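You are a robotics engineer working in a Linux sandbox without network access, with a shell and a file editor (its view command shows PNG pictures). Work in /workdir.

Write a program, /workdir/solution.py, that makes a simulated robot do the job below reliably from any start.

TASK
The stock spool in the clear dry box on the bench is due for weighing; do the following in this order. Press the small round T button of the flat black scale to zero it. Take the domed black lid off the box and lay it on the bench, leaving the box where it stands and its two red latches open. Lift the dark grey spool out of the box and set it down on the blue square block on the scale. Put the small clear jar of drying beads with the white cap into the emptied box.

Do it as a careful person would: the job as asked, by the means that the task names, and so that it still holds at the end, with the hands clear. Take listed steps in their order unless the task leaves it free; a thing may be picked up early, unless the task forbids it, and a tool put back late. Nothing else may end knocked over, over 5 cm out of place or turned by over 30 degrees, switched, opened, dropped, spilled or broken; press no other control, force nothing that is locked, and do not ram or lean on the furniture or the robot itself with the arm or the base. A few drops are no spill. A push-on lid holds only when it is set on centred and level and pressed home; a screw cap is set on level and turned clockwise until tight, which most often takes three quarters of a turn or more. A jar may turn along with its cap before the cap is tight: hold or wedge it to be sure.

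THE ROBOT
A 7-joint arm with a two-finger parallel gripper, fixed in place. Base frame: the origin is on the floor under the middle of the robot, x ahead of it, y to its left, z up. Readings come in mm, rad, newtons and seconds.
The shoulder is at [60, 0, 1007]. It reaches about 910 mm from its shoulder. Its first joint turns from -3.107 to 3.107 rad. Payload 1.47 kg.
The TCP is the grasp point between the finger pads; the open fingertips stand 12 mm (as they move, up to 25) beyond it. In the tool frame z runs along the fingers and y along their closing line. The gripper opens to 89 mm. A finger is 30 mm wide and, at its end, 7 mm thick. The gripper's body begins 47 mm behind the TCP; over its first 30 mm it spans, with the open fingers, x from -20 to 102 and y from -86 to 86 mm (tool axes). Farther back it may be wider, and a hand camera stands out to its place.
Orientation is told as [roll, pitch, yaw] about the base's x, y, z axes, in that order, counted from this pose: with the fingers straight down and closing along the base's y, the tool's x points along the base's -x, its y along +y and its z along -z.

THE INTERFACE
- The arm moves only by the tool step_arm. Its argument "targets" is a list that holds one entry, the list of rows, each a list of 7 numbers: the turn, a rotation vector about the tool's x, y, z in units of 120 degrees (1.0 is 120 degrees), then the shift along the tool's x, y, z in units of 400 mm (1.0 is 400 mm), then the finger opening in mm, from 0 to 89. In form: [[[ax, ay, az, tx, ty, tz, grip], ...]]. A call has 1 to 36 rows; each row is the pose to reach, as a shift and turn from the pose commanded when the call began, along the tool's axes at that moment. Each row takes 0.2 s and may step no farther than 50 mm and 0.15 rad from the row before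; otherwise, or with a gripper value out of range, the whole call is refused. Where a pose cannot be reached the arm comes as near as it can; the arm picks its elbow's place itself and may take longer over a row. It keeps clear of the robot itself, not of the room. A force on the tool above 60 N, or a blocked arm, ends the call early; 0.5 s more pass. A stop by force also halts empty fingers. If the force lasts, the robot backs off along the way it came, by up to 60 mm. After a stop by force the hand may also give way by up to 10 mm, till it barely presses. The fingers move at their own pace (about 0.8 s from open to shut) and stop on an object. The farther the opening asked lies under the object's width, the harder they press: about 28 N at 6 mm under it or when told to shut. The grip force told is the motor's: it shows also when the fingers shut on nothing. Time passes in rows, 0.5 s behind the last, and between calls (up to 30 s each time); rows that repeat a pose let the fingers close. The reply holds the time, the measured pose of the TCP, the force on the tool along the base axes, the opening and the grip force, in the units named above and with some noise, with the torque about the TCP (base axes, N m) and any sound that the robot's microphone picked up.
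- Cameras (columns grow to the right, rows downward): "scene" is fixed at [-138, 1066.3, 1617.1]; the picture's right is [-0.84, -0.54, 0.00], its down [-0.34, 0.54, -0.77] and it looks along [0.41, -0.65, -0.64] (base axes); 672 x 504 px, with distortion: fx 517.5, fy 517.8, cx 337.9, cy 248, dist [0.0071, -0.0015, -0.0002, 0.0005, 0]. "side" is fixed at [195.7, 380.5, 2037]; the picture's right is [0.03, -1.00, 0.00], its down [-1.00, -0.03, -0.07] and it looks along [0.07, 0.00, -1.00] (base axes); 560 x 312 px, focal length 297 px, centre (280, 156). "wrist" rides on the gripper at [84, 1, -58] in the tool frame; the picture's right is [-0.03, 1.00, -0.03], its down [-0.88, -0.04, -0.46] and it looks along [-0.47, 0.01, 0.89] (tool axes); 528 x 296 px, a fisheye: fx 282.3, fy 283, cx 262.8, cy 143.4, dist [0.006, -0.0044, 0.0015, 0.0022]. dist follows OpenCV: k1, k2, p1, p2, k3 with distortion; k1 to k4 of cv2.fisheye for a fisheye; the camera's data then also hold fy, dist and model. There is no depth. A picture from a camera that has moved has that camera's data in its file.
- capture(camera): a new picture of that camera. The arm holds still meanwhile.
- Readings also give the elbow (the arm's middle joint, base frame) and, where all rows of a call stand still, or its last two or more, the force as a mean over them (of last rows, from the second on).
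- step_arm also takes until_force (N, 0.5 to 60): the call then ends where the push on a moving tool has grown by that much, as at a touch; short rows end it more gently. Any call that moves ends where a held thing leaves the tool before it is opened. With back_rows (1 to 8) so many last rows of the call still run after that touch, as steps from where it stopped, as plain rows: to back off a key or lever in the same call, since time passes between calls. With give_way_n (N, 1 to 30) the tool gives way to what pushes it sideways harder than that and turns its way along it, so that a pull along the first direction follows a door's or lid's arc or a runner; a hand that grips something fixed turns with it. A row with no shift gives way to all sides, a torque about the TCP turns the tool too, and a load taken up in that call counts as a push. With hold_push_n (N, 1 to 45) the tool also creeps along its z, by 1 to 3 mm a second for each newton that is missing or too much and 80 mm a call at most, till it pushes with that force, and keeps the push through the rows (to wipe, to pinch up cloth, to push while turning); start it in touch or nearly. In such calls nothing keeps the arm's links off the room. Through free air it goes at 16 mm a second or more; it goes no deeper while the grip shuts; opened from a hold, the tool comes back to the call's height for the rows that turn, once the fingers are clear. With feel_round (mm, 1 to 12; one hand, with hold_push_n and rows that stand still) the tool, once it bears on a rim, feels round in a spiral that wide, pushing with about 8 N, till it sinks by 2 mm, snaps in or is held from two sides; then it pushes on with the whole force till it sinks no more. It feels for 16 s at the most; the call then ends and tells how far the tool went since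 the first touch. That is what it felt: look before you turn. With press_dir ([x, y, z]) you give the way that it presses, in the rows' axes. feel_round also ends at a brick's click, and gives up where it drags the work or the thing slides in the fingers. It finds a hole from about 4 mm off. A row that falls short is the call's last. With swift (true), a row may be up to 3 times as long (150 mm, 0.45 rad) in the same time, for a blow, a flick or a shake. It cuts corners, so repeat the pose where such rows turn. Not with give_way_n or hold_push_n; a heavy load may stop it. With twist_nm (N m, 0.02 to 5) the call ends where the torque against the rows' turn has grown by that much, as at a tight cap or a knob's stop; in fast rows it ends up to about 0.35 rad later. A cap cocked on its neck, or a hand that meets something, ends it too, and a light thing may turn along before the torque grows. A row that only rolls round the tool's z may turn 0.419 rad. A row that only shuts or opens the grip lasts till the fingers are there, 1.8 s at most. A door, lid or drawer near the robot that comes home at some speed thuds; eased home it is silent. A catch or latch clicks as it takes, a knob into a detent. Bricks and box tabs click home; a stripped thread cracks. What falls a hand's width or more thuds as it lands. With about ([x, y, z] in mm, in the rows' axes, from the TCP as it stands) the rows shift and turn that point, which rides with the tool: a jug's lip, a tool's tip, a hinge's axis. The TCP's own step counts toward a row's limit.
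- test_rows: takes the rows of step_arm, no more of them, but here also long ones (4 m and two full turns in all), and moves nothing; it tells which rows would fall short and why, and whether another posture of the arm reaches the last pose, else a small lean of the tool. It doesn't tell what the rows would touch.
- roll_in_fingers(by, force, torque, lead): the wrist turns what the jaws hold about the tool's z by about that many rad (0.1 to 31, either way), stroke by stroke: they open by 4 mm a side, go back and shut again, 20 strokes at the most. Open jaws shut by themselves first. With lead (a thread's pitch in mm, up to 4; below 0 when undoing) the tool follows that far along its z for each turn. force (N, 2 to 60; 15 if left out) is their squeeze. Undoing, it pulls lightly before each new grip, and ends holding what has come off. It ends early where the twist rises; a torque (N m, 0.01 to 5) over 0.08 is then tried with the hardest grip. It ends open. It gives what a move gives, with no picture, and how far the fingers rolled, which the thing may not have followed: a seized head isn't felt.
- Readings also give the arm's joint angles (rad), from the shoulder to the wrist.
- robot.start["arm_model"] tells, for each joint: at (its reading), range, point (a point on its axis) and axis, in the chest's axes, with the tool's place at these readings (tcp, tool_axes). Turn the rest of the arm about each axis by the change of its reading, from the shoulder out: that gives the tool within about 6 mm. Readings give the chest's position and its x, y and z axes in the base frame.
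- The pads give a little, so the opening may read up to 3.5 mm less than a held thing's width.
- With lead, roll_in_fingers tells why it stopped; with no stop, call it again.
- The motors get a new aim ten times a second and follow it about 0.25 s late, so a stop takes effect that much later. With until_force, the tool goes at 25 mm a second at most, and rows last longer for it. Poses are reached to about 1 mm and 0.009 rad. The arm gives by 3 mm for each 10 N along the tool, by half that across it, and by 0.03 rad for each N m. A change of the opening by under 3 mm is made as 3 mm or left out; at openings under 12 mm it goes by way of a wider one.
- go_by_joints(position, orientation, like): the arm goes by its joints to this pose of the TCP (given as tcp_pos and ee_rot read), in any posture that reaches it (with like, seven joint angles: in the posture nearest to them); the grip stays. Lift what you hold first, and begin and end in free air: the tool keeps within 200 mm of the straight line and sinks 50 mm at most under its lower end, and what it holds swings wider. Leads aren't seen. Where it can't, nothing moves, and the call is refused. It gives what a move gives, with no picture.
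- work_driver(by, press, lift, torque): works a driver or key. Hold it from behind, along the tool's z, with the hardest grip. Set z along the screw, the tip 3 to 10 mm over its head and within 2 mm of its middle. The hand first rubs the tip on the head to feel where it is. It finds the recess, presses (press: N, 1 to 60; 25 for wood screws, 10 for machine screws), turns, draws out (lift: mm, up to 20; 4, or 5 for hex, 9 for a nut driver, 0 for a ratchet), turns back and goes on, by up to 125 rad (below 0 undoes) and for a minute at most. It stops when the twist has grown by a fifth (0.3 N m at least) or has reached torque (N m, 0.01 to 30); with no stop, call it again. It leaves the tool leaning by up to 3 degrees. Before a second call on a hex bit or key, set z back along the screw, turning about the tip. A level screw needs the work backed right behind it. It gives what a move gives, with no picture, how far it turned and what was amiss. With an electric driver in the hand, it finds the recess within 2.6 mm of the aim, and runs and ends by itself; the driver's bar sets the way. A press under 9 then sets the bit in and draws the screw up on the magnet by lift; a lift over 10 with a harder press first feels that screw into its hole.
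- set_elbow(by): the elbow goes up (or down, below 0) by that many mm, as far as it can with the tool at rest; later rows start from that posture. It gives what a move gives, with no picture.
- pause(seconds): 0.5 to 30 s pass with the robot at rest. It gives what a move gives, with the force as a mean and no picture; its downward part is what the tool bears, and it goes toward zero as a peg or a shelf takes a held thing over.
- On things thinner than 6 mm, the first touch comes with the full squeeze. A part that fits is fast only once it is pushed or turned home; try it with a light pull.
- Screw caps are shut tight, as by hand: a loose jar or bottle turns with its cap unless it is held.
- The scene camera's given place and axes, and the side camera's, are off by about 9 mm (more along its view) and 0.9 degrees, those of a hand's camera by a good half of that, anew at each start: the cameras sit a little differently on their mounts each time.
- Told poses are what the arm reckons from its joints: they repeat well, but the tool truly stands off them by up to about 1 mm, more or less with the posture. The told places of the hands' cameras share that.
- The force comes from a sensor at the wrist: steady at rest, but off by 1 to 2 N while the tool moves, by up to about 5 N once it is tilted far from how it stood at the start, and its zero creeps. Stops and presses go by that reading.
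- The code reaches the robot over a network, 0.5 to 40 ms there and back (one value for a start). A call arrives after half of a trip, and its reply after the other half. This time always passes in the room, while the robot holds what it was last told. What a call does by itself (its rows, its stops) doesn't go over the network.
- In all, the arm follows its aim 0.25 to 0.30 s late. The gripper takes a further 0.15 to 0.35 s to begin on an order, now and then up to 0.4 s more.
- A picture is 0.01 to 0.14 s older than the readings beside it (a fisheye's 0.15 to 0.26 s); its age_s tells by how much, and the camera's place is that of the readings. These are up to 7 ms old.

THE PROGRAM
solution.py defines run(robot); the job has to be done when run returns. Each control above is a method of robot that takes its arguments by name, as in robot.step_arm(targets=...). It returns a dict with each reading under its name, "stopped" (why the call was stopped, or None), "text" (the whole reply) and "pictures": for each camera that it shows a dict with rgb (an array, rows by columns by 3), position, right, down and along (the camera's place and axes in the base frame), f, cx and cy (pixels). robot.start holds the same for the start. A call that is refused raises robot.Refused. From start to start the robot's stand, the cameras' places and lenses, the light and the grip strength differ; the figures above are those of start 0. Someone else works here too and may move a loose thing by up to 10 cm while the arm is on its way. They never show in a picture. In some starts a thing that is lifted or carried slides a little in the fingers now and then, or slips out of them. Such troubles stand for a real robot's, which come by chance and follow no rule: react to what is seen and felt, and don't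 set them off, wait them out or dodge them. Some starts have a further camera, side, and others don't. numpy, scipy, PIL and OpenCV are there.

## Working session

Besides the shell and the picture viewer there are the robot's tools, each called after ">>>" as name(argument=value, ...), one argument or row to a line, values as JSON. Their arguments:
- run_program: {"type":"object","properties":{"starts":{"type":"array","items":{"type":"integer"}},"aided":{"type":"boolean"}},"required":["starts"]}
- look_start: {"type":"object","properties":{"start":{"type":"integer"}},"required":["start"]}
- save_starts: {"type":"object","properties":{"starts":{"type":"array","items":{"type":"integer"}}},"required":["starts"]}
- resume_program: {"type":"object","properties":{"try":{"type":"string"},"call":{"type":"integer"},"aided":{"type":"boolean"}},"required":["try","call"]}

Start 0 reads:
t: 0.0
tcp_pos: [139.6, 365.7, 1250.3]
ee_rot: [0.0, 0.0, 0.0]
wrist_force: [0.0, 0.0, 0.0]
moment: [0.0, 0.0, 0.0]
finger_gap: 88.8
grip_force: 0.0
joint angles: [1.363, -0.162, -0.005, 1.375, -0.002, 1.929, -1.784]
elbow: [61.0, 4.1, 1305.0]
chest position: [0.1, -0.2, 1007.0]
chest axes: [[1.0, -0.0005, 0.0], [0.0005, 1.0, 0.0], [0.0, 0.0, 1.0]]
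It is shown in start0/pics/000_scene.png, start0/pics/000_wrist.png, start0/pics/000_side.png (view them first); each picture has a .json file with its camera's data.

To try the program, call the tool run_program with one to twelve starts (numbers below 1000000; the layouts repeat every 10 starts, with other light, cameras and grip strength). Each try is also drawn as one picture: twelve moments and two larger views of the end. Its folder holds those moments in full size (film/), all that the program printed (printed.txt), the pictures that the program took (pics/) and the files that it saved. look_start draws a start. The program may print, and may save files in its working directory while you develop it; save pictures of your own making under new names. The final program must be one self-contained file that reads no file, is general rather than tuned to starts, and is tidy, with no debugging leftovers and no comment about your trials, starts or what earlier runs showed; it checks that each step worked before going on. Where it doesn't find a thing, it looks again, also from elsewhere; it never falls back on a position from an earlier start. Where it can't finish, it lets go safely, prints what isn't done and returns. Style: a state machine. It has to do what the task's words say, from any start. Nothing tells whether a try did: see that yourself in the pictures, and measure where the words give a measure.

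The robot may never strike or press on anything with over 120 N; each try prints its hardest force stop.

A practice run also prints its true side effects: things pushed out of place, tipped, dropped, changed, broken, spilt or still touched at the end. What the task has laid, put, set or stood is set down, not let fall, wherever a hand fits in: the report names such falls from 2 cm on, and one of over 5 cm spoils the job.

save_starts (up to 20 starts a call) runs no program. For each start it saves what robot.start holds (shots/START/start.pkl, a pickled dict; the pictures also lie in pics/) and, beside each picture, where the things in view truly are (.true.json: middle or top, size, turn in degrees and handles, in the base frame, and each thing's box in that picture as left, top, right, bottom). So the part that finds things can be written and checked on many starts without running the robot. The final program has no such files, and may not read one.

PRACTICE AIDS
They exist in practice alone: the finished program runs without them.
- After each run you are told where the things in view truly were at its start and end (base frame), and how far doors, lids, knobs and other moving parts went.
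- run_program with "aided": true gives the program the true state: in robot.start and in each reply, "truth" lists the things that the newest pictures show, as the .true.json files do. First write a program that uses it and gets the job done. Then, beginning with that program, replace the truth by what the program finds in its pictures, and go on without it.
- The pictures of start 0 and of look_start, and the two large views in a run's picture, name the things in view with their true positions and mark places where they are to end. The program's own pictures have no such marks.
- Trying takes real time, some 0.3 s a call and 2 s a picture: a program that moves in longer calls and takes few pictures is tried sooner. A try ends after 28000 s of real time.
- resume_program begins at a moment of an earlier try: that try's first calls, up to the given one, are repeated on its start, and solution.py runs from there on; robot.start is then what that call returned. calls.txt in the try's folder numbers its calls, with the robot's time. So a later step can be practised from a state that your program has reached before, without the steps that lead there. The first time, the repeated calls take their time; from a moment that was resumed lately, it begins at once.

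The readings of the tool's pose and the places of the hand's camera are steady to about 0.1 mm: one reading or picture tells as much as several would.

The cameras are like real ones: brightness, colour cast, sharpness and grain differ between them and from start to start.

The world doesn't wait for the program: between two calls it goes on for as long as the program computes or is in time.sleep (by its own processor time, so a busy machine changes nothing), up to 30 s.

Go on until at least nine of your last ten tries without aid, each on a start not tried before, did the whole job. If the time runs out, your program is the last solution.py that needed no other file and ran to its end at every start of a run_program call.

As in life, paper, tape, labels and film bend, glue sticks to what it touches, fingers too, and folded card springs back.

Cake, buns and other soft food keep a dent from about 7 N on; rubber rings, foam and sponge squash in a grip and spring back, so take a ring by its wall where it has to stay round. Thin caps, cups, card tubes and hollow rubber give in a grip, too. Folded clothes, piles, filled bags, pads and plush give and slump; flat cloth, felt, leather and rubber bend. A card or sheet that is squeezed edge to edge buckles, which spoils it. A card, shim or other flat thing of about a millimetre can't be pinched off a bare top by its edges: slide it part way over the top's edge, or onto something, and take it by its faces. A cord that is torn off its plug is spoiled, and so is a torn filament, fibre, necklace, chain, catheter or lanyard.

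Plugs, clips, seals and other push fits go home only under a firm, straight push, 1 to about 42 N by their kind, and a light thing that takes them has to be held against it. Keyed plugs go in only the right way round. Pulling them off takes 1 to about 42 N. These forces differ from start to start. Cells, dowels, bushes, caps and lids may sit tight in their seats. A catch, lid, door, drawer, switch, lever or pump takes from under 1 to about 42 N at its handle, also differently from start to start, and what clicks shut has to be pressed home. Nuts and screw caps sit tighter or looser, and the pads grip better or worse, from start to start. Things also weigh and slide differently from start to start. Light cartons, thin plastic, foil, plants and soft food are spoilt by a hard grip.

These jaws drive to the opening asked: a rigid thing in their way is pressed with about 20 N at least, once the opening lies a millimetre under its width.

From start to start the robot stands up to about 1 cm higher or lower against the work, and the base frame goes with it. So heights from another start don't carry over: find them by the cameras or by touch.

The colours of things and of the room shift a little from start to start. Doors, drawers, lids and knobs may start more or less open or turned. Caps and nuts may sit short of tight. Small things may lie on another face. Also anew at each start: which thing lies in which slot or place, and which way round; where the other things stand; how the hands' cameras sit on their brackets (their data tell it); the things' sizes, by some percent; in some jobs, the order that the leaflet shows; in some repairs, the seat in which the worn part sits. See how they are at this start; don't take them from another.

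```bash
cd /workdir; ls -laR . | head -50; cat start0/pics/*.json; nproc; python3 -c "import cv2, scipy, numpy; print(cv2.__version__, scipy.__version__, numpy.__version__)"; pip list 2>/dev/null
```

```text
.:
total 16
drwxr-xr-x  4 agent agent 4096 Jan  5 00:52 .
drwxr-xr-x 22 root  root  4096 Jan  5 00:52 ..
drwxr-xr-x  2 agent agent 4096 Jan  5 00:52 pics
drwxr-xr-x  3 agent agent 4096 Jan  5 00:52 start0

./pics:
total 8
drwxr-xr-x 2 agent agent 4096 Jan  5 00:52 .
drwxr-xr-x 4 agent agent 4096 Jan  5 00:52 ..

./start0:
total 12
drwxr-xr-x 3 agent agent 4096 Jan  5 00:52 .
drwxr-xr-x 4 agent agent 4096 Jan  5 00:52 ..
drwxr-xr-x 2 agent agent 4096 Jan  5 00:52 pics

./start0/pics:
total 1048
drwxr-xr-x 2 agent agent   4096 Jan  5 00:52 .
drwxr-xr-x 3 agent agent   4096 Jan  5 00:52 ..
-rw-r--r-- 1 agent agent    277 Jan  1  1970 000_scene.json
-rw-r--r-- 1 agent agent 460450 Jan  1  1970 000_scene.png
-rw-r--r-- 1 agent agent    195 Jan  1  1970 000_side.json
-rw-r--r-- 1 agent agent 323712 Jan  1  1970 000_side.png
-rw-r--r-- 1 agent agent    266 Jan  1  1970 000_wrist.json
-rw-r--r-- 1 agent agent 261527 Jan  1  1970 000_wrist.png
{"position": [-138.0, 1066.3, 1617.1], "right": [-0.8424, -0.5389, 0.0], "down": [-0.3442, 0.538, -0.7695], "along": [0.4147, -0.6482, -0.6387], "f": 517.5, "cx": 337.9, "cy": 248.0, "fy": 517.8, "dist": [0.0071, -0.0015, -0.0002, 0.0005, 0], "model": "radial", "age_s": 0.026}{"position": [195.7, 380.5, 2037.0], "right": [0.033, -0.9995, 0.0], "down": [-0.9972, -0.0329, -0.0678], "along": [0.0678, 0.0022, -0.9977], "f": 297.2, "cx": 280.0, "cy": 156.0, "age_s": 0.017}{"position": [56.4, 366.5, 1308.3], "right": [0.0326, 0.999, 0.0329], "down": [0.8847, -0.0441, 0.464], "along": [0.465, 0.014, -0.8852], "f": 282.3, "cx": 262.8, "cy": 143.4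, "fy": 283.0, "dist": [0.006, -0.0044, 0.0015, 0.0022], "model": "fisheye", "age_s": 0.225}2
4.12.0 1.16.1 2.3.5
```

View /workdir/start0/pics/000_scene.png

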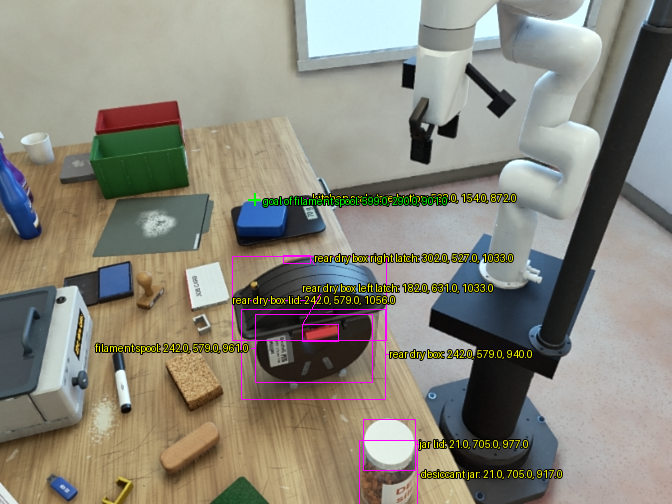

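View /workdir/start0/pics/000_wrist.png

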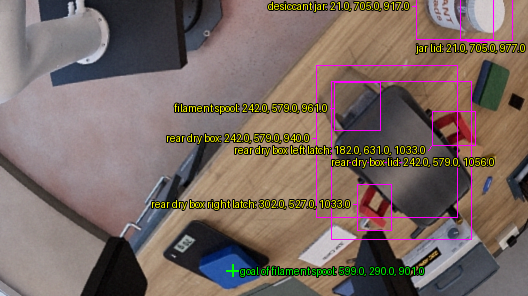

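View /workdir/start0/pics/000_side.png

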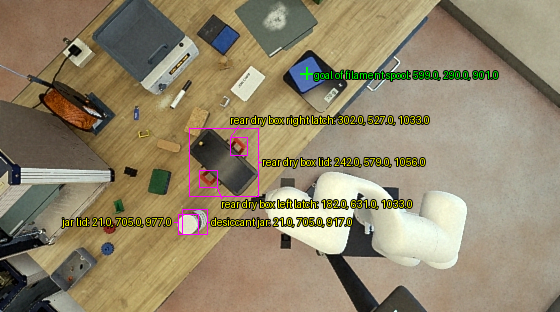

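>>> save_starts(
  starts=[0,1,2,3,4,5,6,7,8,9,10,11,12,13,14,15,16,17,18,19],
)

```text
shots/0: start.pkl, pics/000_scene.true.json, pics/000_wrist.true.json, pics/000_side.true.json
shots/1: start.pkl, pics/000_scene.true.json, pics/000_wrist.true.json, pics/000_side.true.json
shots/2: start.pkl, pics/000_scene.true.json, pics/000_wrist.true.json, pics/000_side.true.json
shots/3: start.pkl, pics/000_scene.true.json, pics/000_wrist.true.json, pics/000_side.true.json
shots/4: start.pkl, pics/000_scene.true.json, pics/000_wrist.true.json, pics/000_side.true.json
shots/5: start.pkl, pics/000_scene.true.json, pics/000_wrist.true.json, pics/000_side.true.json
shots/6: start.pkl, pics/000_scene.true.json, pics/000_wrist.true.json, pics/000_side.true.json
shots/7: start.pkl, pics/000_scene.true.json, pics/000_wrist.true.json, pics/000_side.true.json
shots/8: start.pkl, pics/000_scene.true.json, pics/000_wrist.true.json, pics/000_side.true.json
shots/9: start.pkl, pics/000_scene.true.json, pics/000_wrist.true.json, pics/000_side.true.json
shots/10: start.pkl, pics/000_scene.true.json, pics/000_wrist.true.json, pics/000_side.true.json
shots/11: start.pkl, pics/000_scene.true.json, pics/000_wrist.true.json, pics/000_side.true.json
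shots/12: start.pkl, pics/000_scene.true.json, pics/000_wrist.true.json, pics/000_side.true.json
shots/13: start.pkl, pics/000_scene.true.json, pics/000_wrist.true.json, pics/000_side.true.json
shots/14: start.pkl, pics/000_scene.true.json, pics/000_wrist.true.json, pics/000_side.true.json
shots/15: start.pkl, pics/000_scene.true.json, pics/000_wrist.true.json, pics/000_side.true.json
shots/16: start.pkl, pics/000_scene.true.json, pics/000_wrist.true.json, pics/000_side.true.json
shots/17: start.pkl, pics/000_scene.true.json, pics/000_wrist.true.json, pics/000_side.true.json
shots/18: start.pkl, pics/000_scene.true.json, pics/000_wrist.true.json, pics/000_side.true.json
shots/19: start.pkl, pics/000_scene.true.json, pics/000_wrist.true.json, pics/000_side.true.json
```

```bash
cd /workdir; ls shots/0/pics; cat shots/0/pics/000_scene.true.json; echo; python3 -c "
import pickle
s=pickle.load(open('shots/0/start.pkl','rb'))
for k,v in s.items():
    if k=='pictures':
        for c,p in v.items(): print(c,{a:(b if a!='rgb' else b.shape) for a,b in p.items()})
    else: print(k,v)
"
```

```text
000_scene.json
000_scene.png
000_scene.true.json
000_side.json
000_side.png
000_side.true.json
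000_wrist.json
000_wrist.png
000_wrist.true.json
{"time_s": 0.0, "things": [{"name": "kitchen scale tare button", "centre": [568.0, 154.0, 872.0], "handles": [[568.0, 154.0, 874.0]], "moves": "slides", "axis": [0.0, 0.0, -1.0], "now": -0.0, "shut_open": [0.0, 2.0], "box": [302, 198, 308, 203]}, {"name": "rear dry box", "centre": [242.0, 579.0, 940.0], "size": [134.0, 234.0, 174.0], "yaw": -41.0, "tilt": 0, "foot_top_z": [853.0, 1027.0], "box": [241, 309, 385, 399]}, {"name": "filament spool", "centre": [242.0, 579.0, 961.0], "size": [200.0, 200.0, 66.0], "yaw": 49.0, "tilt": 90, "foot_top_z": [861.0, 1061.0], "box": [255, 314, 372, 382]}, {"name": "weighing riser", "top": [599.0, 290.0, 901.0], "size": [110.0, 110.0], "yaw": -63.0}, {"name": "desiccant jar", "centre": [21.0, 705.0, 917.0], "size": [80.0, 80.0, 128.0], "yaw": -41.0, "tilt": 0, "foot_top_z": [853.0, 981.0], "box": [359, 440, 417, 507]}, {"name": "rear dry box lid", "centre": [242.0, 579.0, 1056.0], "size": [112.0, 240.0, 57.0], "yaw": -41.0, "tilt": 0, "foot_top_z": [1028.0, 1085.0], "box": [232, 256, 386, 340]}, {"name": "rear dry box right latch", "centre": [302.0, 527.0, 1033.0], "handles": [[310.0, 519.0, 1042.0]], "moves": "turns", "axis": [0.66, 0.75, 0.0], "pivot": [285.0, 541.0, 1021.0], "now": 60.0, "shut_open": [0.0, 60.0], "box": [283, 255, 310, 263]}, {"name": "rear dry box left latch", "centre": [182.0, 631.0, 1033.0], "handles": [[174.0, 638.0, 1042.0]], "moves": "turns", "axis": [-0.66, -0.75, 0.0], "pivot": [199.0, 616.0, 1021.0], "now": 60.0, "shut_open": [0.0, 60.0], "box": [302, 324, 338, 341]}, {"name": "jar lid", "centre": [21.0, 705.0, 977.0], "size": [68.0, 68.0, 15.0], "yaw": -41.0, "tilt": 0, "foot_top_z": [970.0, 985.0], "box": [363, 419, 415, 470]}]}
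stopped None
text t: 0.0
tcp_pos: [139.6, 365.7, 1250.3]
ee_rot: [0.0, 0.0, 0.0]
wrist_force: [0.0, 0.0, 0.0]
moment: [0.0, 0.0, 0.0]
finger_gap: 88.8
grip_force: 0.0
joint angles: [1.363, -0.162, -0.005, 1.375, -0.002, 1.929, -1.784]
elbow: [61.0, 4.1, 1305.0]
chest position: [0.1, -0.2, 1007.0]
chest axes: [[1.0, -0.0005, 0.0], [0.0005, 1.0, 0.0], [0.0, 0.0, 1.0]]
t 0.0
tcp_pos [139.6, 365.7, 1250.3]
ee_rot [0.0, 0.0, 0.0]
wrist_force [0.0, 0.0, 0.0]
moment [0.0, 0.0, 0.0]
finger_gap 88.8
grip_force 0.0
joint angles [1.363, -0.162, -0.005, 1.375, -0.002, 1.929, -1.784]
elbow [61.0, 4.1, 1305.0]
chest position [0.1, -0.2, 1007.0]
chest axes [[1.0, -0.0005, 0.0], [0.0005, 1.0, 0.0], [0.0, 0.0, 1.0]]
scene {'position': array([-138. , 1066.3, 1617.1]), 'right': array([-0.8424, -0.5389,  0.    ]), 'down': array([-0.3442,  0.538 , -0.7695]), 'along': array([ 0.4147, -0.6482, -0.6387]), 'f': 517.5, 'cx': 337.9, 'cy': 248.0, 'fy': 517.8, 'dist': array([ 0.0071, -0.0015, -0.0002,  0.0005,  0.    ]), 'model': 'radial', 'age_s': 0.026, 'rgb': (504, 672, 3)}
wrist {'position': array([  56.4,  366.5, 1308.3]), 'right': array([0.0326, 0.999 , 0.0329]), 'down': array([ 0.8847, -0.0441,  0.464 ]), 'along': array([ 0.465 ,  0.014 , -0.8852]), 'f': 282.3, 'cx': 262.8, 'cy': 143.4, 'fy': 283.0, 'dist': array([ 0.006 , -0.0044,  0.0015,  0.0022]), 'model': 'fisheye', 'age_s': 0.225, 'rgb': (296, 528, 3)}
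side {'position': array([ 195.7,  380.5, 2037. ]), 'right': array([ 0.033 , -0.9995,  0.    ]), 'down': array([-0.9972, -0.0329, -0.0678]), 'along': array([ 0.0678,  0.0022, -0.9977]), 'f': 297.2, 'cx': 280.0, 'cy': 156.0, 'age_s': 0.017, 'rgb': (312, 560, 3)}
arm_model {'at': [1.3638, -0.16179, -0.00541, 1.37497, -0.00122, 1.92789, -1.78303], 'range': [[-3.05433, 3.05433], [-2.02458, 2.05949], [-3.05433, 3.05433], [-0.05236, 3.15905], [-3.05433, 3.05433], [-1.65806, 3.10669], [-3.05433, 3.05433]], 'point': [[60.0, 0.0, 0.0], [60.0, 0.0, 0.0], [50.3, -46.2, 289.2], [61.2, 4.4, 297.6], [123.3, 291.5, 490.1], [123.3, 291.5, 490.1], [139.3, 365.8, 393.2]], 'axis': [[0.0, 0.0, 1.0], [-0.9787, 0.2054, 0.0], [-0.0331, -0.1577, 0.9869], [-0.9776, 0.2107, 0.0009], [0.1976, 0.9156, 0.3501], [-0.9775, 0.2111, -0.0002], [0.0004, 0.0005, -1.0]], 'slides': [False, False, False, False, False, False, False], 'tcp': [139.4, 365.9, 243.4], 'tool_axes': [[-1.0, 0.0004, -0.0004], [0.0004, 1.0, 0.0005], [0.0004, 0.0005, -1.0]]}
```

```bash
cd /workdir; cat > truth.py <<'E'
import json,pickle,glob,numpy as np
def truth(s):
    T={}
    for f in glob.glob(f'shots/{s}/pics/*.true.json'):
        for t in json.load(open(f))['things']: T[t['name']]=t
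    return T
def start(s): return pickle.load(open(f'shots/{s}/start.pkl','rb'))
if __name__=='__main__':
  for s in range(20):
    T=truth(s); S=start(s)
    print('---',s,S['tcp_pos'],S['ee_rot'],list(S['pictures']),S['pictures']['scene']['position'],S['joint angles'])
    for n,t in sorted(T.items()):
        print('   ',n,t.get('centre',t.get('top')),t.get('size'),t.get('yaw'),t.get('foot_top_z'),t.get('now'))
E
python3 truth.py
```

```text
--- 0 [139.6, 365.7, 1250.3] [0.0, 0.0, 0.0] ['scene', 'wrist', 'side'] [-138.  1066.3 1617.1] [1.363, -0.162, -0.005, 1.375, -0.002, 1.929, -1.784]
    desiccant jar [21.0, 705.0, 917.0] [80.0, 80.0, 128.0] -41.0 [853.0, 981.0] None
    filament spool [242.0, 579.0, 961.0] [200.0, 200.0, 66.0] 49.0 [861.0, 1061.0] None
    jar lid [21.0, 705.0, 977.0] [68.0, 68.0, 15.0] -41.0 [970.0, 985.0] None
    kitchen scale tare button [568.0, 154.0, 872.0] None None None -0.0
    rear dry box [242.0, 579.0, 940.0] [134.0, 234.0, 174.0] -41.0 [853.0, 1027.0] None
    rear dry box left latch [182.0, 631.0, 1033.0] None None None 60.0
    rear dry box lid [242.0, 579.0, 1056.0] [112.0, 240.0, 57.0] -41.0 [1028.0, 1085.0] None
    rear dry box right latch [302.0, 527.0, 1033.0] None None None 60.0
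    weighing riser [599.0, 290.0, 901.0] [110.0, 110.0] -63.0 None None
--- 1 [358.6, 159.2, 1268.1] [-0.002, -0.002, -0.002] ['scene', 'wrist', 'side'] [1009.4  420.2 1706.8] [1.176, -0.284, -0.487, 1.384, -0.148, 2.005, -2.496]
    desiccant jar [110.0, 703.0, 912.0] [80.0, 80.0, 128.0] -52.0 [848.0, 976.0] None
    filament spool [304.0, 538.0, 956.0] [200.0, 200.0, 66.0] 39.0 [856.0, 1056.0] None
    kitchen scale tare button [545.0, 60.0, 867.0] None None None -0.0
    rear dry box [304.0, 538.0, 935.0] [134.0, 234.0, 174.0] -52.0 [848.0, 1022.0] None
    rear dry box lid [304.0, 538.0, 1051.0] [112.0, 240.0, 57.0] -52.0 [1023.0, 1080.0] None
    rear dry box right latch [353.0, 475.0, 1028.0] None None None 60.0
    weighing riser [604.0, 148.0, 896.0] [110.0, 110.0] -42.0 None None
--- 2 [278.0, 159.7, 1296.3] [0.0, 0.0, 0.0] ['scene', 'wrist', 'side'] [-330.3  636.  1739.5] [0.927, -0.382, -0.169, 1.396, -0.075, 2.122, -2.41]
    desiccant jar [115.0, 716.0, 919.0] [80.0, 80.0, 128.0] -48.0 [855.0, 983.0] None
    filament spool [319.0, 562.0, 962.0] [200.0, 200.0, 66.0] 42.0 [862.0, 1062.0] None
    kitchen scale tare button [589.0, 100.0, 874.0] None None None -0.0
    rear dry box [319.0, 562.0, 942.0] [134.0, 234.0, 174.0] -48.0 [855.0, 1029.0] None
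    rear dry box right latch [372.0, 503.0, 1035.0] None None None 60.0
    weighing riser [643.0, 222.0, 902.0] [110.0, 110.0] 15.0 None None
--- 3 [310.9, 76.4, 1283.3] [0.002, -0.002, 0.003] ['scene', 'wrist', 'side'] [-484.3  689.2 2075.2] [1.258, -0.548, -0.468, 1.477, -0.283, 2.142, -2.452]
    desiccant jar [92.0, 691.0, 911.0] [80.0, 80.0, 128.0] -45.0 [847.0, 975.0] None
    filament spool [304.0, 549.0, 954.0] [200.0, 200.0, 66.0] 45.0 [854.0, 1054.0] None
    kitchen scale tare button [598.0, 102.0, 866.0] None None None -0.0
    rear dry box [304.0, 549.0, 934.0] [134.0, 234.0, 174.0] -45.0 [847.0, 1021.0] None
    weighing riser [642.0, 230.0, 894.0] [110.0, 110.0] 98.0 None None
--- 4 [214.9, 327.7, 1280.3] [0.0, 0.0, 0.002] ['scene', 'wrist', 'side'] [ 681.8 1143.3 1575.4] [0.984, -0.127, 0.122, 1.232, 0.016, 2.037, -2.03]
    desiccant jar [96.0, 768.0, 905.0] [80.0, 80.0, 128.0] -47.0 [841.0, 969.0] None
    filament spool [302.0, 619.0, 949.0] [200.0, 200.0, 66.0] 43.0 [849.0, 1049.0] None
    kitchen scale tare button [581.0, 161.0, 860.0] None None None -0.0
    rear dry box [302.0, 619.0, 928.0] [134.0, 234.0, 174.0] -47.0 [841.0, 1015.0] None
    rear dry box left latch [248.0, 677.0, 1021.0] None None None 60.0
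    rear dry box lid [302.0, 619.0, 1044.0] [112.0, 240.0, 57.0] -47.0 [1016.0, 1073.0] None
    rear dry box right latch [356.0, 560.0, 1021.0] None None None 60.0
    weighing riser [628.0, 286.0, 889.0] [110.0, 110.0] 112.0 None None
--- 5 [140.3, 288.3, 1303.5] [0.0, 0.0, 0.0] ['scene', 'wrist', 'side'] [ 658.7 -357.1 1619. ] [1.246, -0.267, 0.037, 1.281, 0.01, 2.128, -1.855]
    desiccant jar [164.0, 672.0, 909.0] [80.0, 80.0, 128.0] -49.0 [845.0, 973.0] None
    filament spool [366.0, 516.0, 953.0] [200.0, 200.0, 66.0] 41.0 [853.0, 1053.0] None
    kitchen scale tare button [629.0, 50.0, 864.0] None None None -0.0
    rear dry box [366.0, 516.0, 855.0] [80.0, 210.0] -49.0 None None
    rear dry box left latch [314.0, 576.0, 1025.0] None None None 60.0
    rear dry box lid [366.0, 516.0, 1048.0] [112.0, 240.0, 57.0] -49.0 [1020.0, 1077.0] None
    rear dry box right latch [418.0, 456.0, 1025.0] None None None 60.0
    weighing riser [679.0, 180.0, 893.0] [110.0, 110.0] -48.0 None None
--- 6 [209.3, 307.5, 1271.8] [0.0, 0.0, 0.0] ['scene', 'wrist', 'side'] [-241.2  882.1 1724.8] [1.108, -0.22, 0.009, 1.358, 0.002, 2.004, -2.025]
    desiccant jar [98.0, 742.0, 919.0] [80.0, 80.0, 128.0] -42.0 [855.0, 983.0] None
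    filament spool [318.0, 613.0, 963.0] [200.0, 200.0, 66.0] 49.0 [863.0, 1063.0] None
    kitchen scale tare button [640.0, 185.0, 874.0] None None None -0.0
    rear dry box [318.0, 613.0, 942.0] [134.0, 234.0, 174.0] -42.0 [855.0, 1029.0] None
    rear dry box left latch [259.0, 666.0, 1035.0] None None None 60.0
    rear dry box lid [318.0, 613.0, 1058.0] [112.0, 240.0, 57.0] -42.0 [1030.0, 1087.0] None
    rear dry box right latch [377.0, 560.0, 1035.0] None None None 60.0
    weighing riser [683.0, 307.0, 903.0] [110.0, 110.0] 90.0 None None
--- 7 [77.1, 383.8, 1246.2] [0.0, 0.0, -0.002] ['scene', 'wrist', 'side'] [ 947.1 -441.4 1811.6] [1.532, -0.138, -0.005, 1.363, 0.0, 1.915, -1.614]
    desiccant jar [83.0, 717.0, 920.0] [80.0, 80.0, 128.0] -41.0 [856.0, 984.0] None
    filament spool [305.0, 592.0, 963.0] [200.0, 200.0, 66.0] 50.0 [863.0, 1063.0] None
    jar lid [83.0, 717.0, 980.0] [68.0, 68.0, 15.0] -41.0 [972.0, 987.0] None
    kitchen scale tare button [635.0, 170.0, 875.0] None None None -0.0
    rear dry box [305.0, 592.0, 866.0] [80.0, 210.0] -41.0 None None
    rear dry box left latch [245.0, 644.0, 1036.0] None None None 60.0
    rear dry box lid [305.0, 592.0, 1059.0] [112.0, 240.0, 57.0] -41.0 [1030.0, 1087.0] None
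    rear dry box right latch [365.0, 540.0, 1036.0] None None None 60.0
    weighing riser [652.0, 300.0, 903.0] [110.0, 110.0] -144.0 None None
--- 8 [282.3, 151.5, 1325.6] [-0.002, -0.002, 0.0] ['scene', 'wrist', 'side'] [-493.4  443.4 1682.7] [0.927, -0.295, -0.201, 1.204, -0.075, 2.225, -2.452]
    desiccant jar [-17.0, 761.0, 923.0] [80.0, 80.0, 128.0] -39.0 [859.0, 987.0] None
    filament spool [208.0, 640.0, 967.0] [200.0, 200.0, 66.0] 51.0 [867.0, 1067.0] None
    kitchen scale tare button [546.0, 225.0, 879.0] None None None -0.0
    rear dry box [208.0, 640.0, 869.0] [80.0, 210.0] -39.0 None None
    weighing riser [563.0, 347.0, 907.0] [110.0, 110.0] -94.0 None None
--- 9 [257.1, 295.2, 1247.8] [0.0, 0.0, 0.0] ['scene', 'wrist', 'side'] [-322.4  668.4 1719.5] [0.955, -0.232, 0.021, 1.452, 0.005, 1.92, -2.164]
    desiccant jar [129.0, 755.0, 912.0] [80.0, 80.0, 128.0] -49.0 [848.0, 976.0] None
    filament spool [330.0, 598.0, 956.0] [200.0, 200.0, 66.0] 41.0 [856.0, 1056.0] None
    kitchen scale tare button [591.0, 130.0, 867.0] None None None -0.0
    rear dry box [330.0, 598.0, 935.0] [134.0, 234.0, 174.0] -49.0 [848.0, 1022.0] None
    rear dry box left latch [278.0, 658.0, 1028.0] None None None 60.0
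    rear dry box lid [330.0, 598.0, 1051.0] [112.0, 240.0, 57.0] -49.0 [1022.0, 1079.0] None
    rear dry box right latch [382.0, 538.0, 1028.0] None None None 60.0
    weighing riser [642.0, 254.0, 895.0] [110.0, 110.0] -91.0 None None
--- 10 [-18.3, 399.7, 1218.1] [0.0, 0.0, 0.002] ['scene', 'wrist', 'side'] [ 753.3 -146.6 1683.3] [1.742, -0.112, 0.021, 1.429, 0.002, 1.824, -1.381]
    desiccant jar [21.0, 705.0, 917.0] [80.0, 80.0, 128.0] -41.0 [853.0, 981.0] None
    filament spool [242.0, 579.0, 961.0] [200.0, 200.0, 66.0] 49.0 [861.0, 1061.0] None
    jar lid [21.0, 705.0, 977.0] [68.0, 68.0, 15.0] -41.0 [970.0, 985.0] None
    kitchen scale tare button [568.0, 154.0, 872.0] None None None -0.0
    rear dry box [242.0, 579.0, 863.0] [80.0, 210.0] -41.0 None None
    rear dry box left latch [182.0, 631.0, 1033.0] None None None 60.0
    rear dry box lid [242.0, 579.0, 1056.0] [112.0, 240.0, 57.0] -41.0 [1028.0, 1085.0] None
    rear dry box right latch [302.0, 527.0, 1033.0] None None None 60.0
    weighing riser [599.0, 290.0, 901.0] [110.0, 110.0] -63.0 None None
--- 11 [-23.2, 390.9, 1213.0] [0.0, 0.0, 0.0] ['scene', 'wrist', 'side'] [ 344.6 -285.8 1782.3] [1.765, -0.148, 0.014, 1.484, 0.002, 1.806, -1.363]
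    desiccant jar [110.0, 703.0, 912.0] [80.0, 80.0, 128.0] -52.0 [848.0, 976.0] None
    filament spool [304.0, 538.0, 956.0] [200.0, 200.0, 66.0] 39.0 [856.0, 1056.0] None
    jar lid [110.0, 703.0, 972.0] [68.0, 68.0, 15.0] -52.0 [965.0, 980.0] None
    kitchen scale tare button [545.0, 60.0, 867.0] None None None -0.0
    rear dry box [304.0, 538.0, 935.0] [134.0, 234.0, 174.0] -52.0 [848.0, 1022.0] None
    rear dry box left latch [255.0, 600.0, 1028.0] None None None 60.0
    rear dry box lid [304.0, 538.0, 1051.0] [112.0, 240.0, 57.0] -52.0 [1023.0, 1080.0] None
    rear dry box right latch [353.0, 475.0, 1028.0] None None None 60.0
    weighing riser [604.0, 148.0, 896.0] [110.0, 110.0] -42.0 None None
--- 12 [166.8, 354.2, 1219.5] [0.0, 0.001, 0.002] ['scene', 'wrist', 'side'] [ 612.3 -326.6 1657.9] [1.267, -0.236, 0.007, 1.548, 0.003, 1.829, -1.868]
    desiccant jar [115.0, 716.0, 919.0] [80.0, 80.0, 128.0] -48.0 [855.0, 983.0] None
    filament spool [319.0, 562.0, 962.0] [200.0, 200.0, 66.0] 42.0 [862.0, 1062.0] None
    jar lid [115.0, 716.0, 979.0] [68.0, 68.0, 15.0] -48.0 [971.0, 986.0] None
    kitchen scale tare button [589.0, 100.0, 874.0] None None None -0.0
    rear dry box [319.0, 562.0, 865.0] [80.0, 210.0] -48.0 None None
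    rear dry box left latch [266.0, 622.0, 1035.0] None None None 60.0
    rear dry box lid [319.0, 562.0, 1058.0] [112.0, 240.0, 57.0] -48.0 [1029.0, 1086.0] None
    rear dry box right latch [372.0, 503.0, 1035.0] None None None 60.0
    weighing riser [643.0, 222.0, 902.0] [110.0, 110.0] 15.0 None None
--- 13 [187.8, 259.3, 1318.3] [0.0, 0.0, 0.0] ['scene', 'wrist', 'side'] [ 908.6  -56.5 1697.7] [1.115, -0.25, -0.002, 1.203, 0.0, 2.187, -2.03]
    desiccant jar [92.0, 691.0, 911.0] [80.0, 80.0, 128.0] -45.0 [847.0, 975.0] None
    filament spool [303.0, 549.0, 954.0] [200.0, 200.0, 66.0] 45.0 [854.0, 1054.0] None
    kitchen scale tare button [598.0, 102.0, 866.0] None None None -0.0
    rear dry box [303.0, 549.0, 857.0] [80.0, 210.0] -45.0 None None
    rear dry box lid [303.0, 549.0, 1050.0] [112.0, 240.0, 57.0] -45.0 [1021.0, 1078.0] None
    rear dry box right latch [359.0, 493.0, 1026.0] None None None 60.0
    weighing riser [642.0, 231.0, 894.0] [110.0, 110.0] 98.0 None None
--- 14 [-53.2, 387.9, 1267.2] [0.0, -0.003, 0.002] ['scene', 'wrist', 'side'] [ 485.8 -355.1 1607.1] [1.67, -0.01, 0.185, 1.15, -0.002, 2.002, -1.29]
    desiccant jar [96.0, 768.0, 905.0] [80.0, 80.0, 128.0] -47.0 [841.0, 969.0] None
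    filament spool [302.0, 619.0, 949.0] [200.0, 200.0, 66.0] 43.0 [849.0, 1049.0] None
    kitchen scale tare button [581.0, 161.0, 860.0] None None None -0.0
    rear dry box [302.0, 619.0, 851.0] [80.0, 210.0] -47.0 None None
    weighing riser [628.0, 286.0, 889.0] [110.0, 110.0] 112.0 None None
--- 15 [297.4, 119.0, 1247.7] [0.0, 0.0, -0.002] ['scene', 'wrist', 'side'] [ 698.9  -83.  1844. ] [1.164, -0.569, -0.361, 1.663, -0.211, 2.009, -2.374]
    desiccant jar [164.0, 672.0, 909.0] [80.0, 80.0, 128.0] -49.0 [845.0, 973.0] None
    filament spool [365.0, 516.0, 953.0] [200.0, 200.0, 66.0] 41.0 [853.0, 1053.0] None
    kitchen scale tare button [629.0, 50.0, 864.0] None None None -0.0
    rear dry box [365.0, 516.0, 932.0] [134.0, 234.0, 174.0] -49.0 [845.0, 1019.0] None
    rear dry box right latch [417.0, 456.0, 1025.0] None None None 60.0
    weighing riser [679.0, 181.0, 893.0] [110.0, 110.0] -48.0 None None
--- 16 [380.2, 233.1, 1244.8] [0.0, 0.0, 0.0] ['scene', 'wrist', 'side'] [-222.  1065.6 1559.2] [0.634, -0.099, -0.003, 1.328, 0.0, 1.911, -2.512]
    desiccant jar [98.0, 742.0, 919.0] [80.0, 80.0, 128.0] -42.0 [855.0, 983.0] None
    filament spool [318.0, 613.0, 963.0] [200.0, 200.0, 66.0] 49.0 [863.0, 1063.0] None
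    kitchen scale tare button [640.0, 185.0, 874.0] None None None -0.0
    rear dry box [318.0, 613.0, 865.0] [80.0, 210.0] -42.0 None None
    rear dry box lid [318.0, 613.0, 1058.0] [112.0, 240.0, 57.0] -42.0 [1030.0, 1087.0] None
    rear dry box right latch [377.0, 560.0, 1035.0] None None None 60.0
    weighing riser [683.0, 307.0, 903.0] [110.0, 110.0] 90.0 None None
--- 17 [251.2, 300.4, 1221.0] [0.0, 0.0, 0.0] ['scene', 'wrist', 'side'] [-289.3  763.3 1710.9] [1.0, -0.279, 0.003, 1.585, 0.002, 1.836, -2.138]
    desiccant jar [83.0, 717.0, 920.0] [80.0, 80.0, 128.0] -41.0 [856.0, 984.0] None
    filament spool [305.0, 592.0, 963.0] [200.0, 200.0, 66.0] 50.0 [863.0, 1063.0] None
    kitchen scale tare button [635.0, 170.0, 875.0] None None None -0.0
    rear dry box [305.0, 592.0, 943.0] [134.0, 234.0, 174.0] -41.0 [856.0, 1030.0] None
    rear dry box left latch [245.0, 644.0, 1036.0] None None None 60.0
    rear dry box lid [305.0, 592.0, 1059.0] [112.0, 240.0, 57.0] -41.0 [1030.0, 1087.0] None
    rear dry box right latch [366.0, 540.0, 1036.0] None None None 60.0
    weighing riser [652.0, 300.0, 903.0] [110.0, 110.0] -144.0 None None
--- 18 [-129.0, 369.7, 1224.9] [0.002, 0.0, 0.0] ['scene', 'wrist', 'side'] [-323.   916.2 1705.8] [2.011, -0.073, 0.03, 1.367, 0.002, 1.847, -1.1]
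    desiccant jar [-17.0, 761.0, 923.0] [80.0, 80.0, 128.0] -39.0 [859.0, 987.0] None
    filament spool [208.0, 640.0, 967.0] [200.0, 200.0, 66.0] 51.0 [867.0, 1067.0] None
    kitchen scale tare button [546.0, 225.0, 879.0] None None None -0.0
    rear dry box [208.0, 640.0, 946.0] [134.0, 234.0, 174.0] -39.0 [859.0, 1033.0] None
    weighing riser [563.0, 347.0, 907.0] [110.0, 110.0] -94.0 None None
--- 19 [151.2, 282.6, 1285.3] [0.0, 0.0, 0.0] ['scene', 'wrist', 'side'] [ 600.5 -324.5 1612.1] [1.243, -0.326, 0.01, 1.403, 0.003, 2.065, -1.887]
    desiccant jar [129.0, 755.0, 912.0] [80.0, 80.0, 128.0] -49.0 [848.0, 976.0] None
    filament spool [330.0, 598.0, 956.0] [200.0, 200.0, 66.0] 41.0 [856.0, 1056.0] None
    kitchen scale tare button [591.0, 130.0, 867.0] None None None -0.0
    rear dry box [330.0, 598.0, 858.0] [80.0, 210.0] -49.0 None None
    rear dry box lid [330.0, 598.0, 1051.0] [112.0, 240.0, 57.0] -49.0 [1022.0, 1079.0] None
    rear dry box right latch [382.0, 538.0, 1028.0] None None None 60.0
    weighing riser [642.0, 254.0, 895.0] [110.0, 110.0] -91.0 None None
```

```bash
cd /workdir; mkdir -p v; python3 -c "
import cv2,numpy as np
for cam,cols in (('scene',3),('wrist',3),('side',3)):
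  for k,rg in enumerate((range(0,9),range(9,18))):
    ims=[cv2.imread(f'shots/{s}/pics/000_{cam}.png') for s in rg]
    print([i.shape for i in ims])
    cv2.imwrite(f'v/{cam}{k}.png',np.vstack([np.hstack(ims[i:i+cols]) for i in range(0,9,cols)]))
"
```

```text
[(504, 672, 3), (504, 672, 3), (504, 672, 3), (504, 672, 3), (504, 672, 3), (504, 672, 3), (504, 672, 3), (504, 672, 3), (504, 672, 3)]
[(504, 672, 3), (504, 672, 3), (504, 672, 3), (504, 672, 3), (504, 672, 3), (504, 672, 3), (504, 672, 3), (504, 672, 3), (504, 672, 3)]
[(296, 528, 3), (296, 528, 3), (296, 528, 3), (296, 528, 3), (296, 528, 3), (296, 528, 3), (296, 528, 3), (296, 528, 3), (296, 528, 3)]
[(296, 528, 3), (296, 528, 3), (296, 528, 3), (296, 528, 3), (296, 528, 3), (296, 528, 3), (296, 528, 3), (296, 528, 3), (296, 528, 3)]
[(312, 560, 3), (312, 560, 3), (312, 560, 3), (312, 560, 3), (312, 560, 3), (312, 560, 3), (312, 560, 3), (312, 560, 3), (312, 560, 3)]
[(312, 560, 3), (312, 560, 3), (312, 560, 3), (312, 560, 3), (312, 560, 3), (312, 560, 3), (312, 560, 3), (312, 560, 3), (312, 560, 3)]
```

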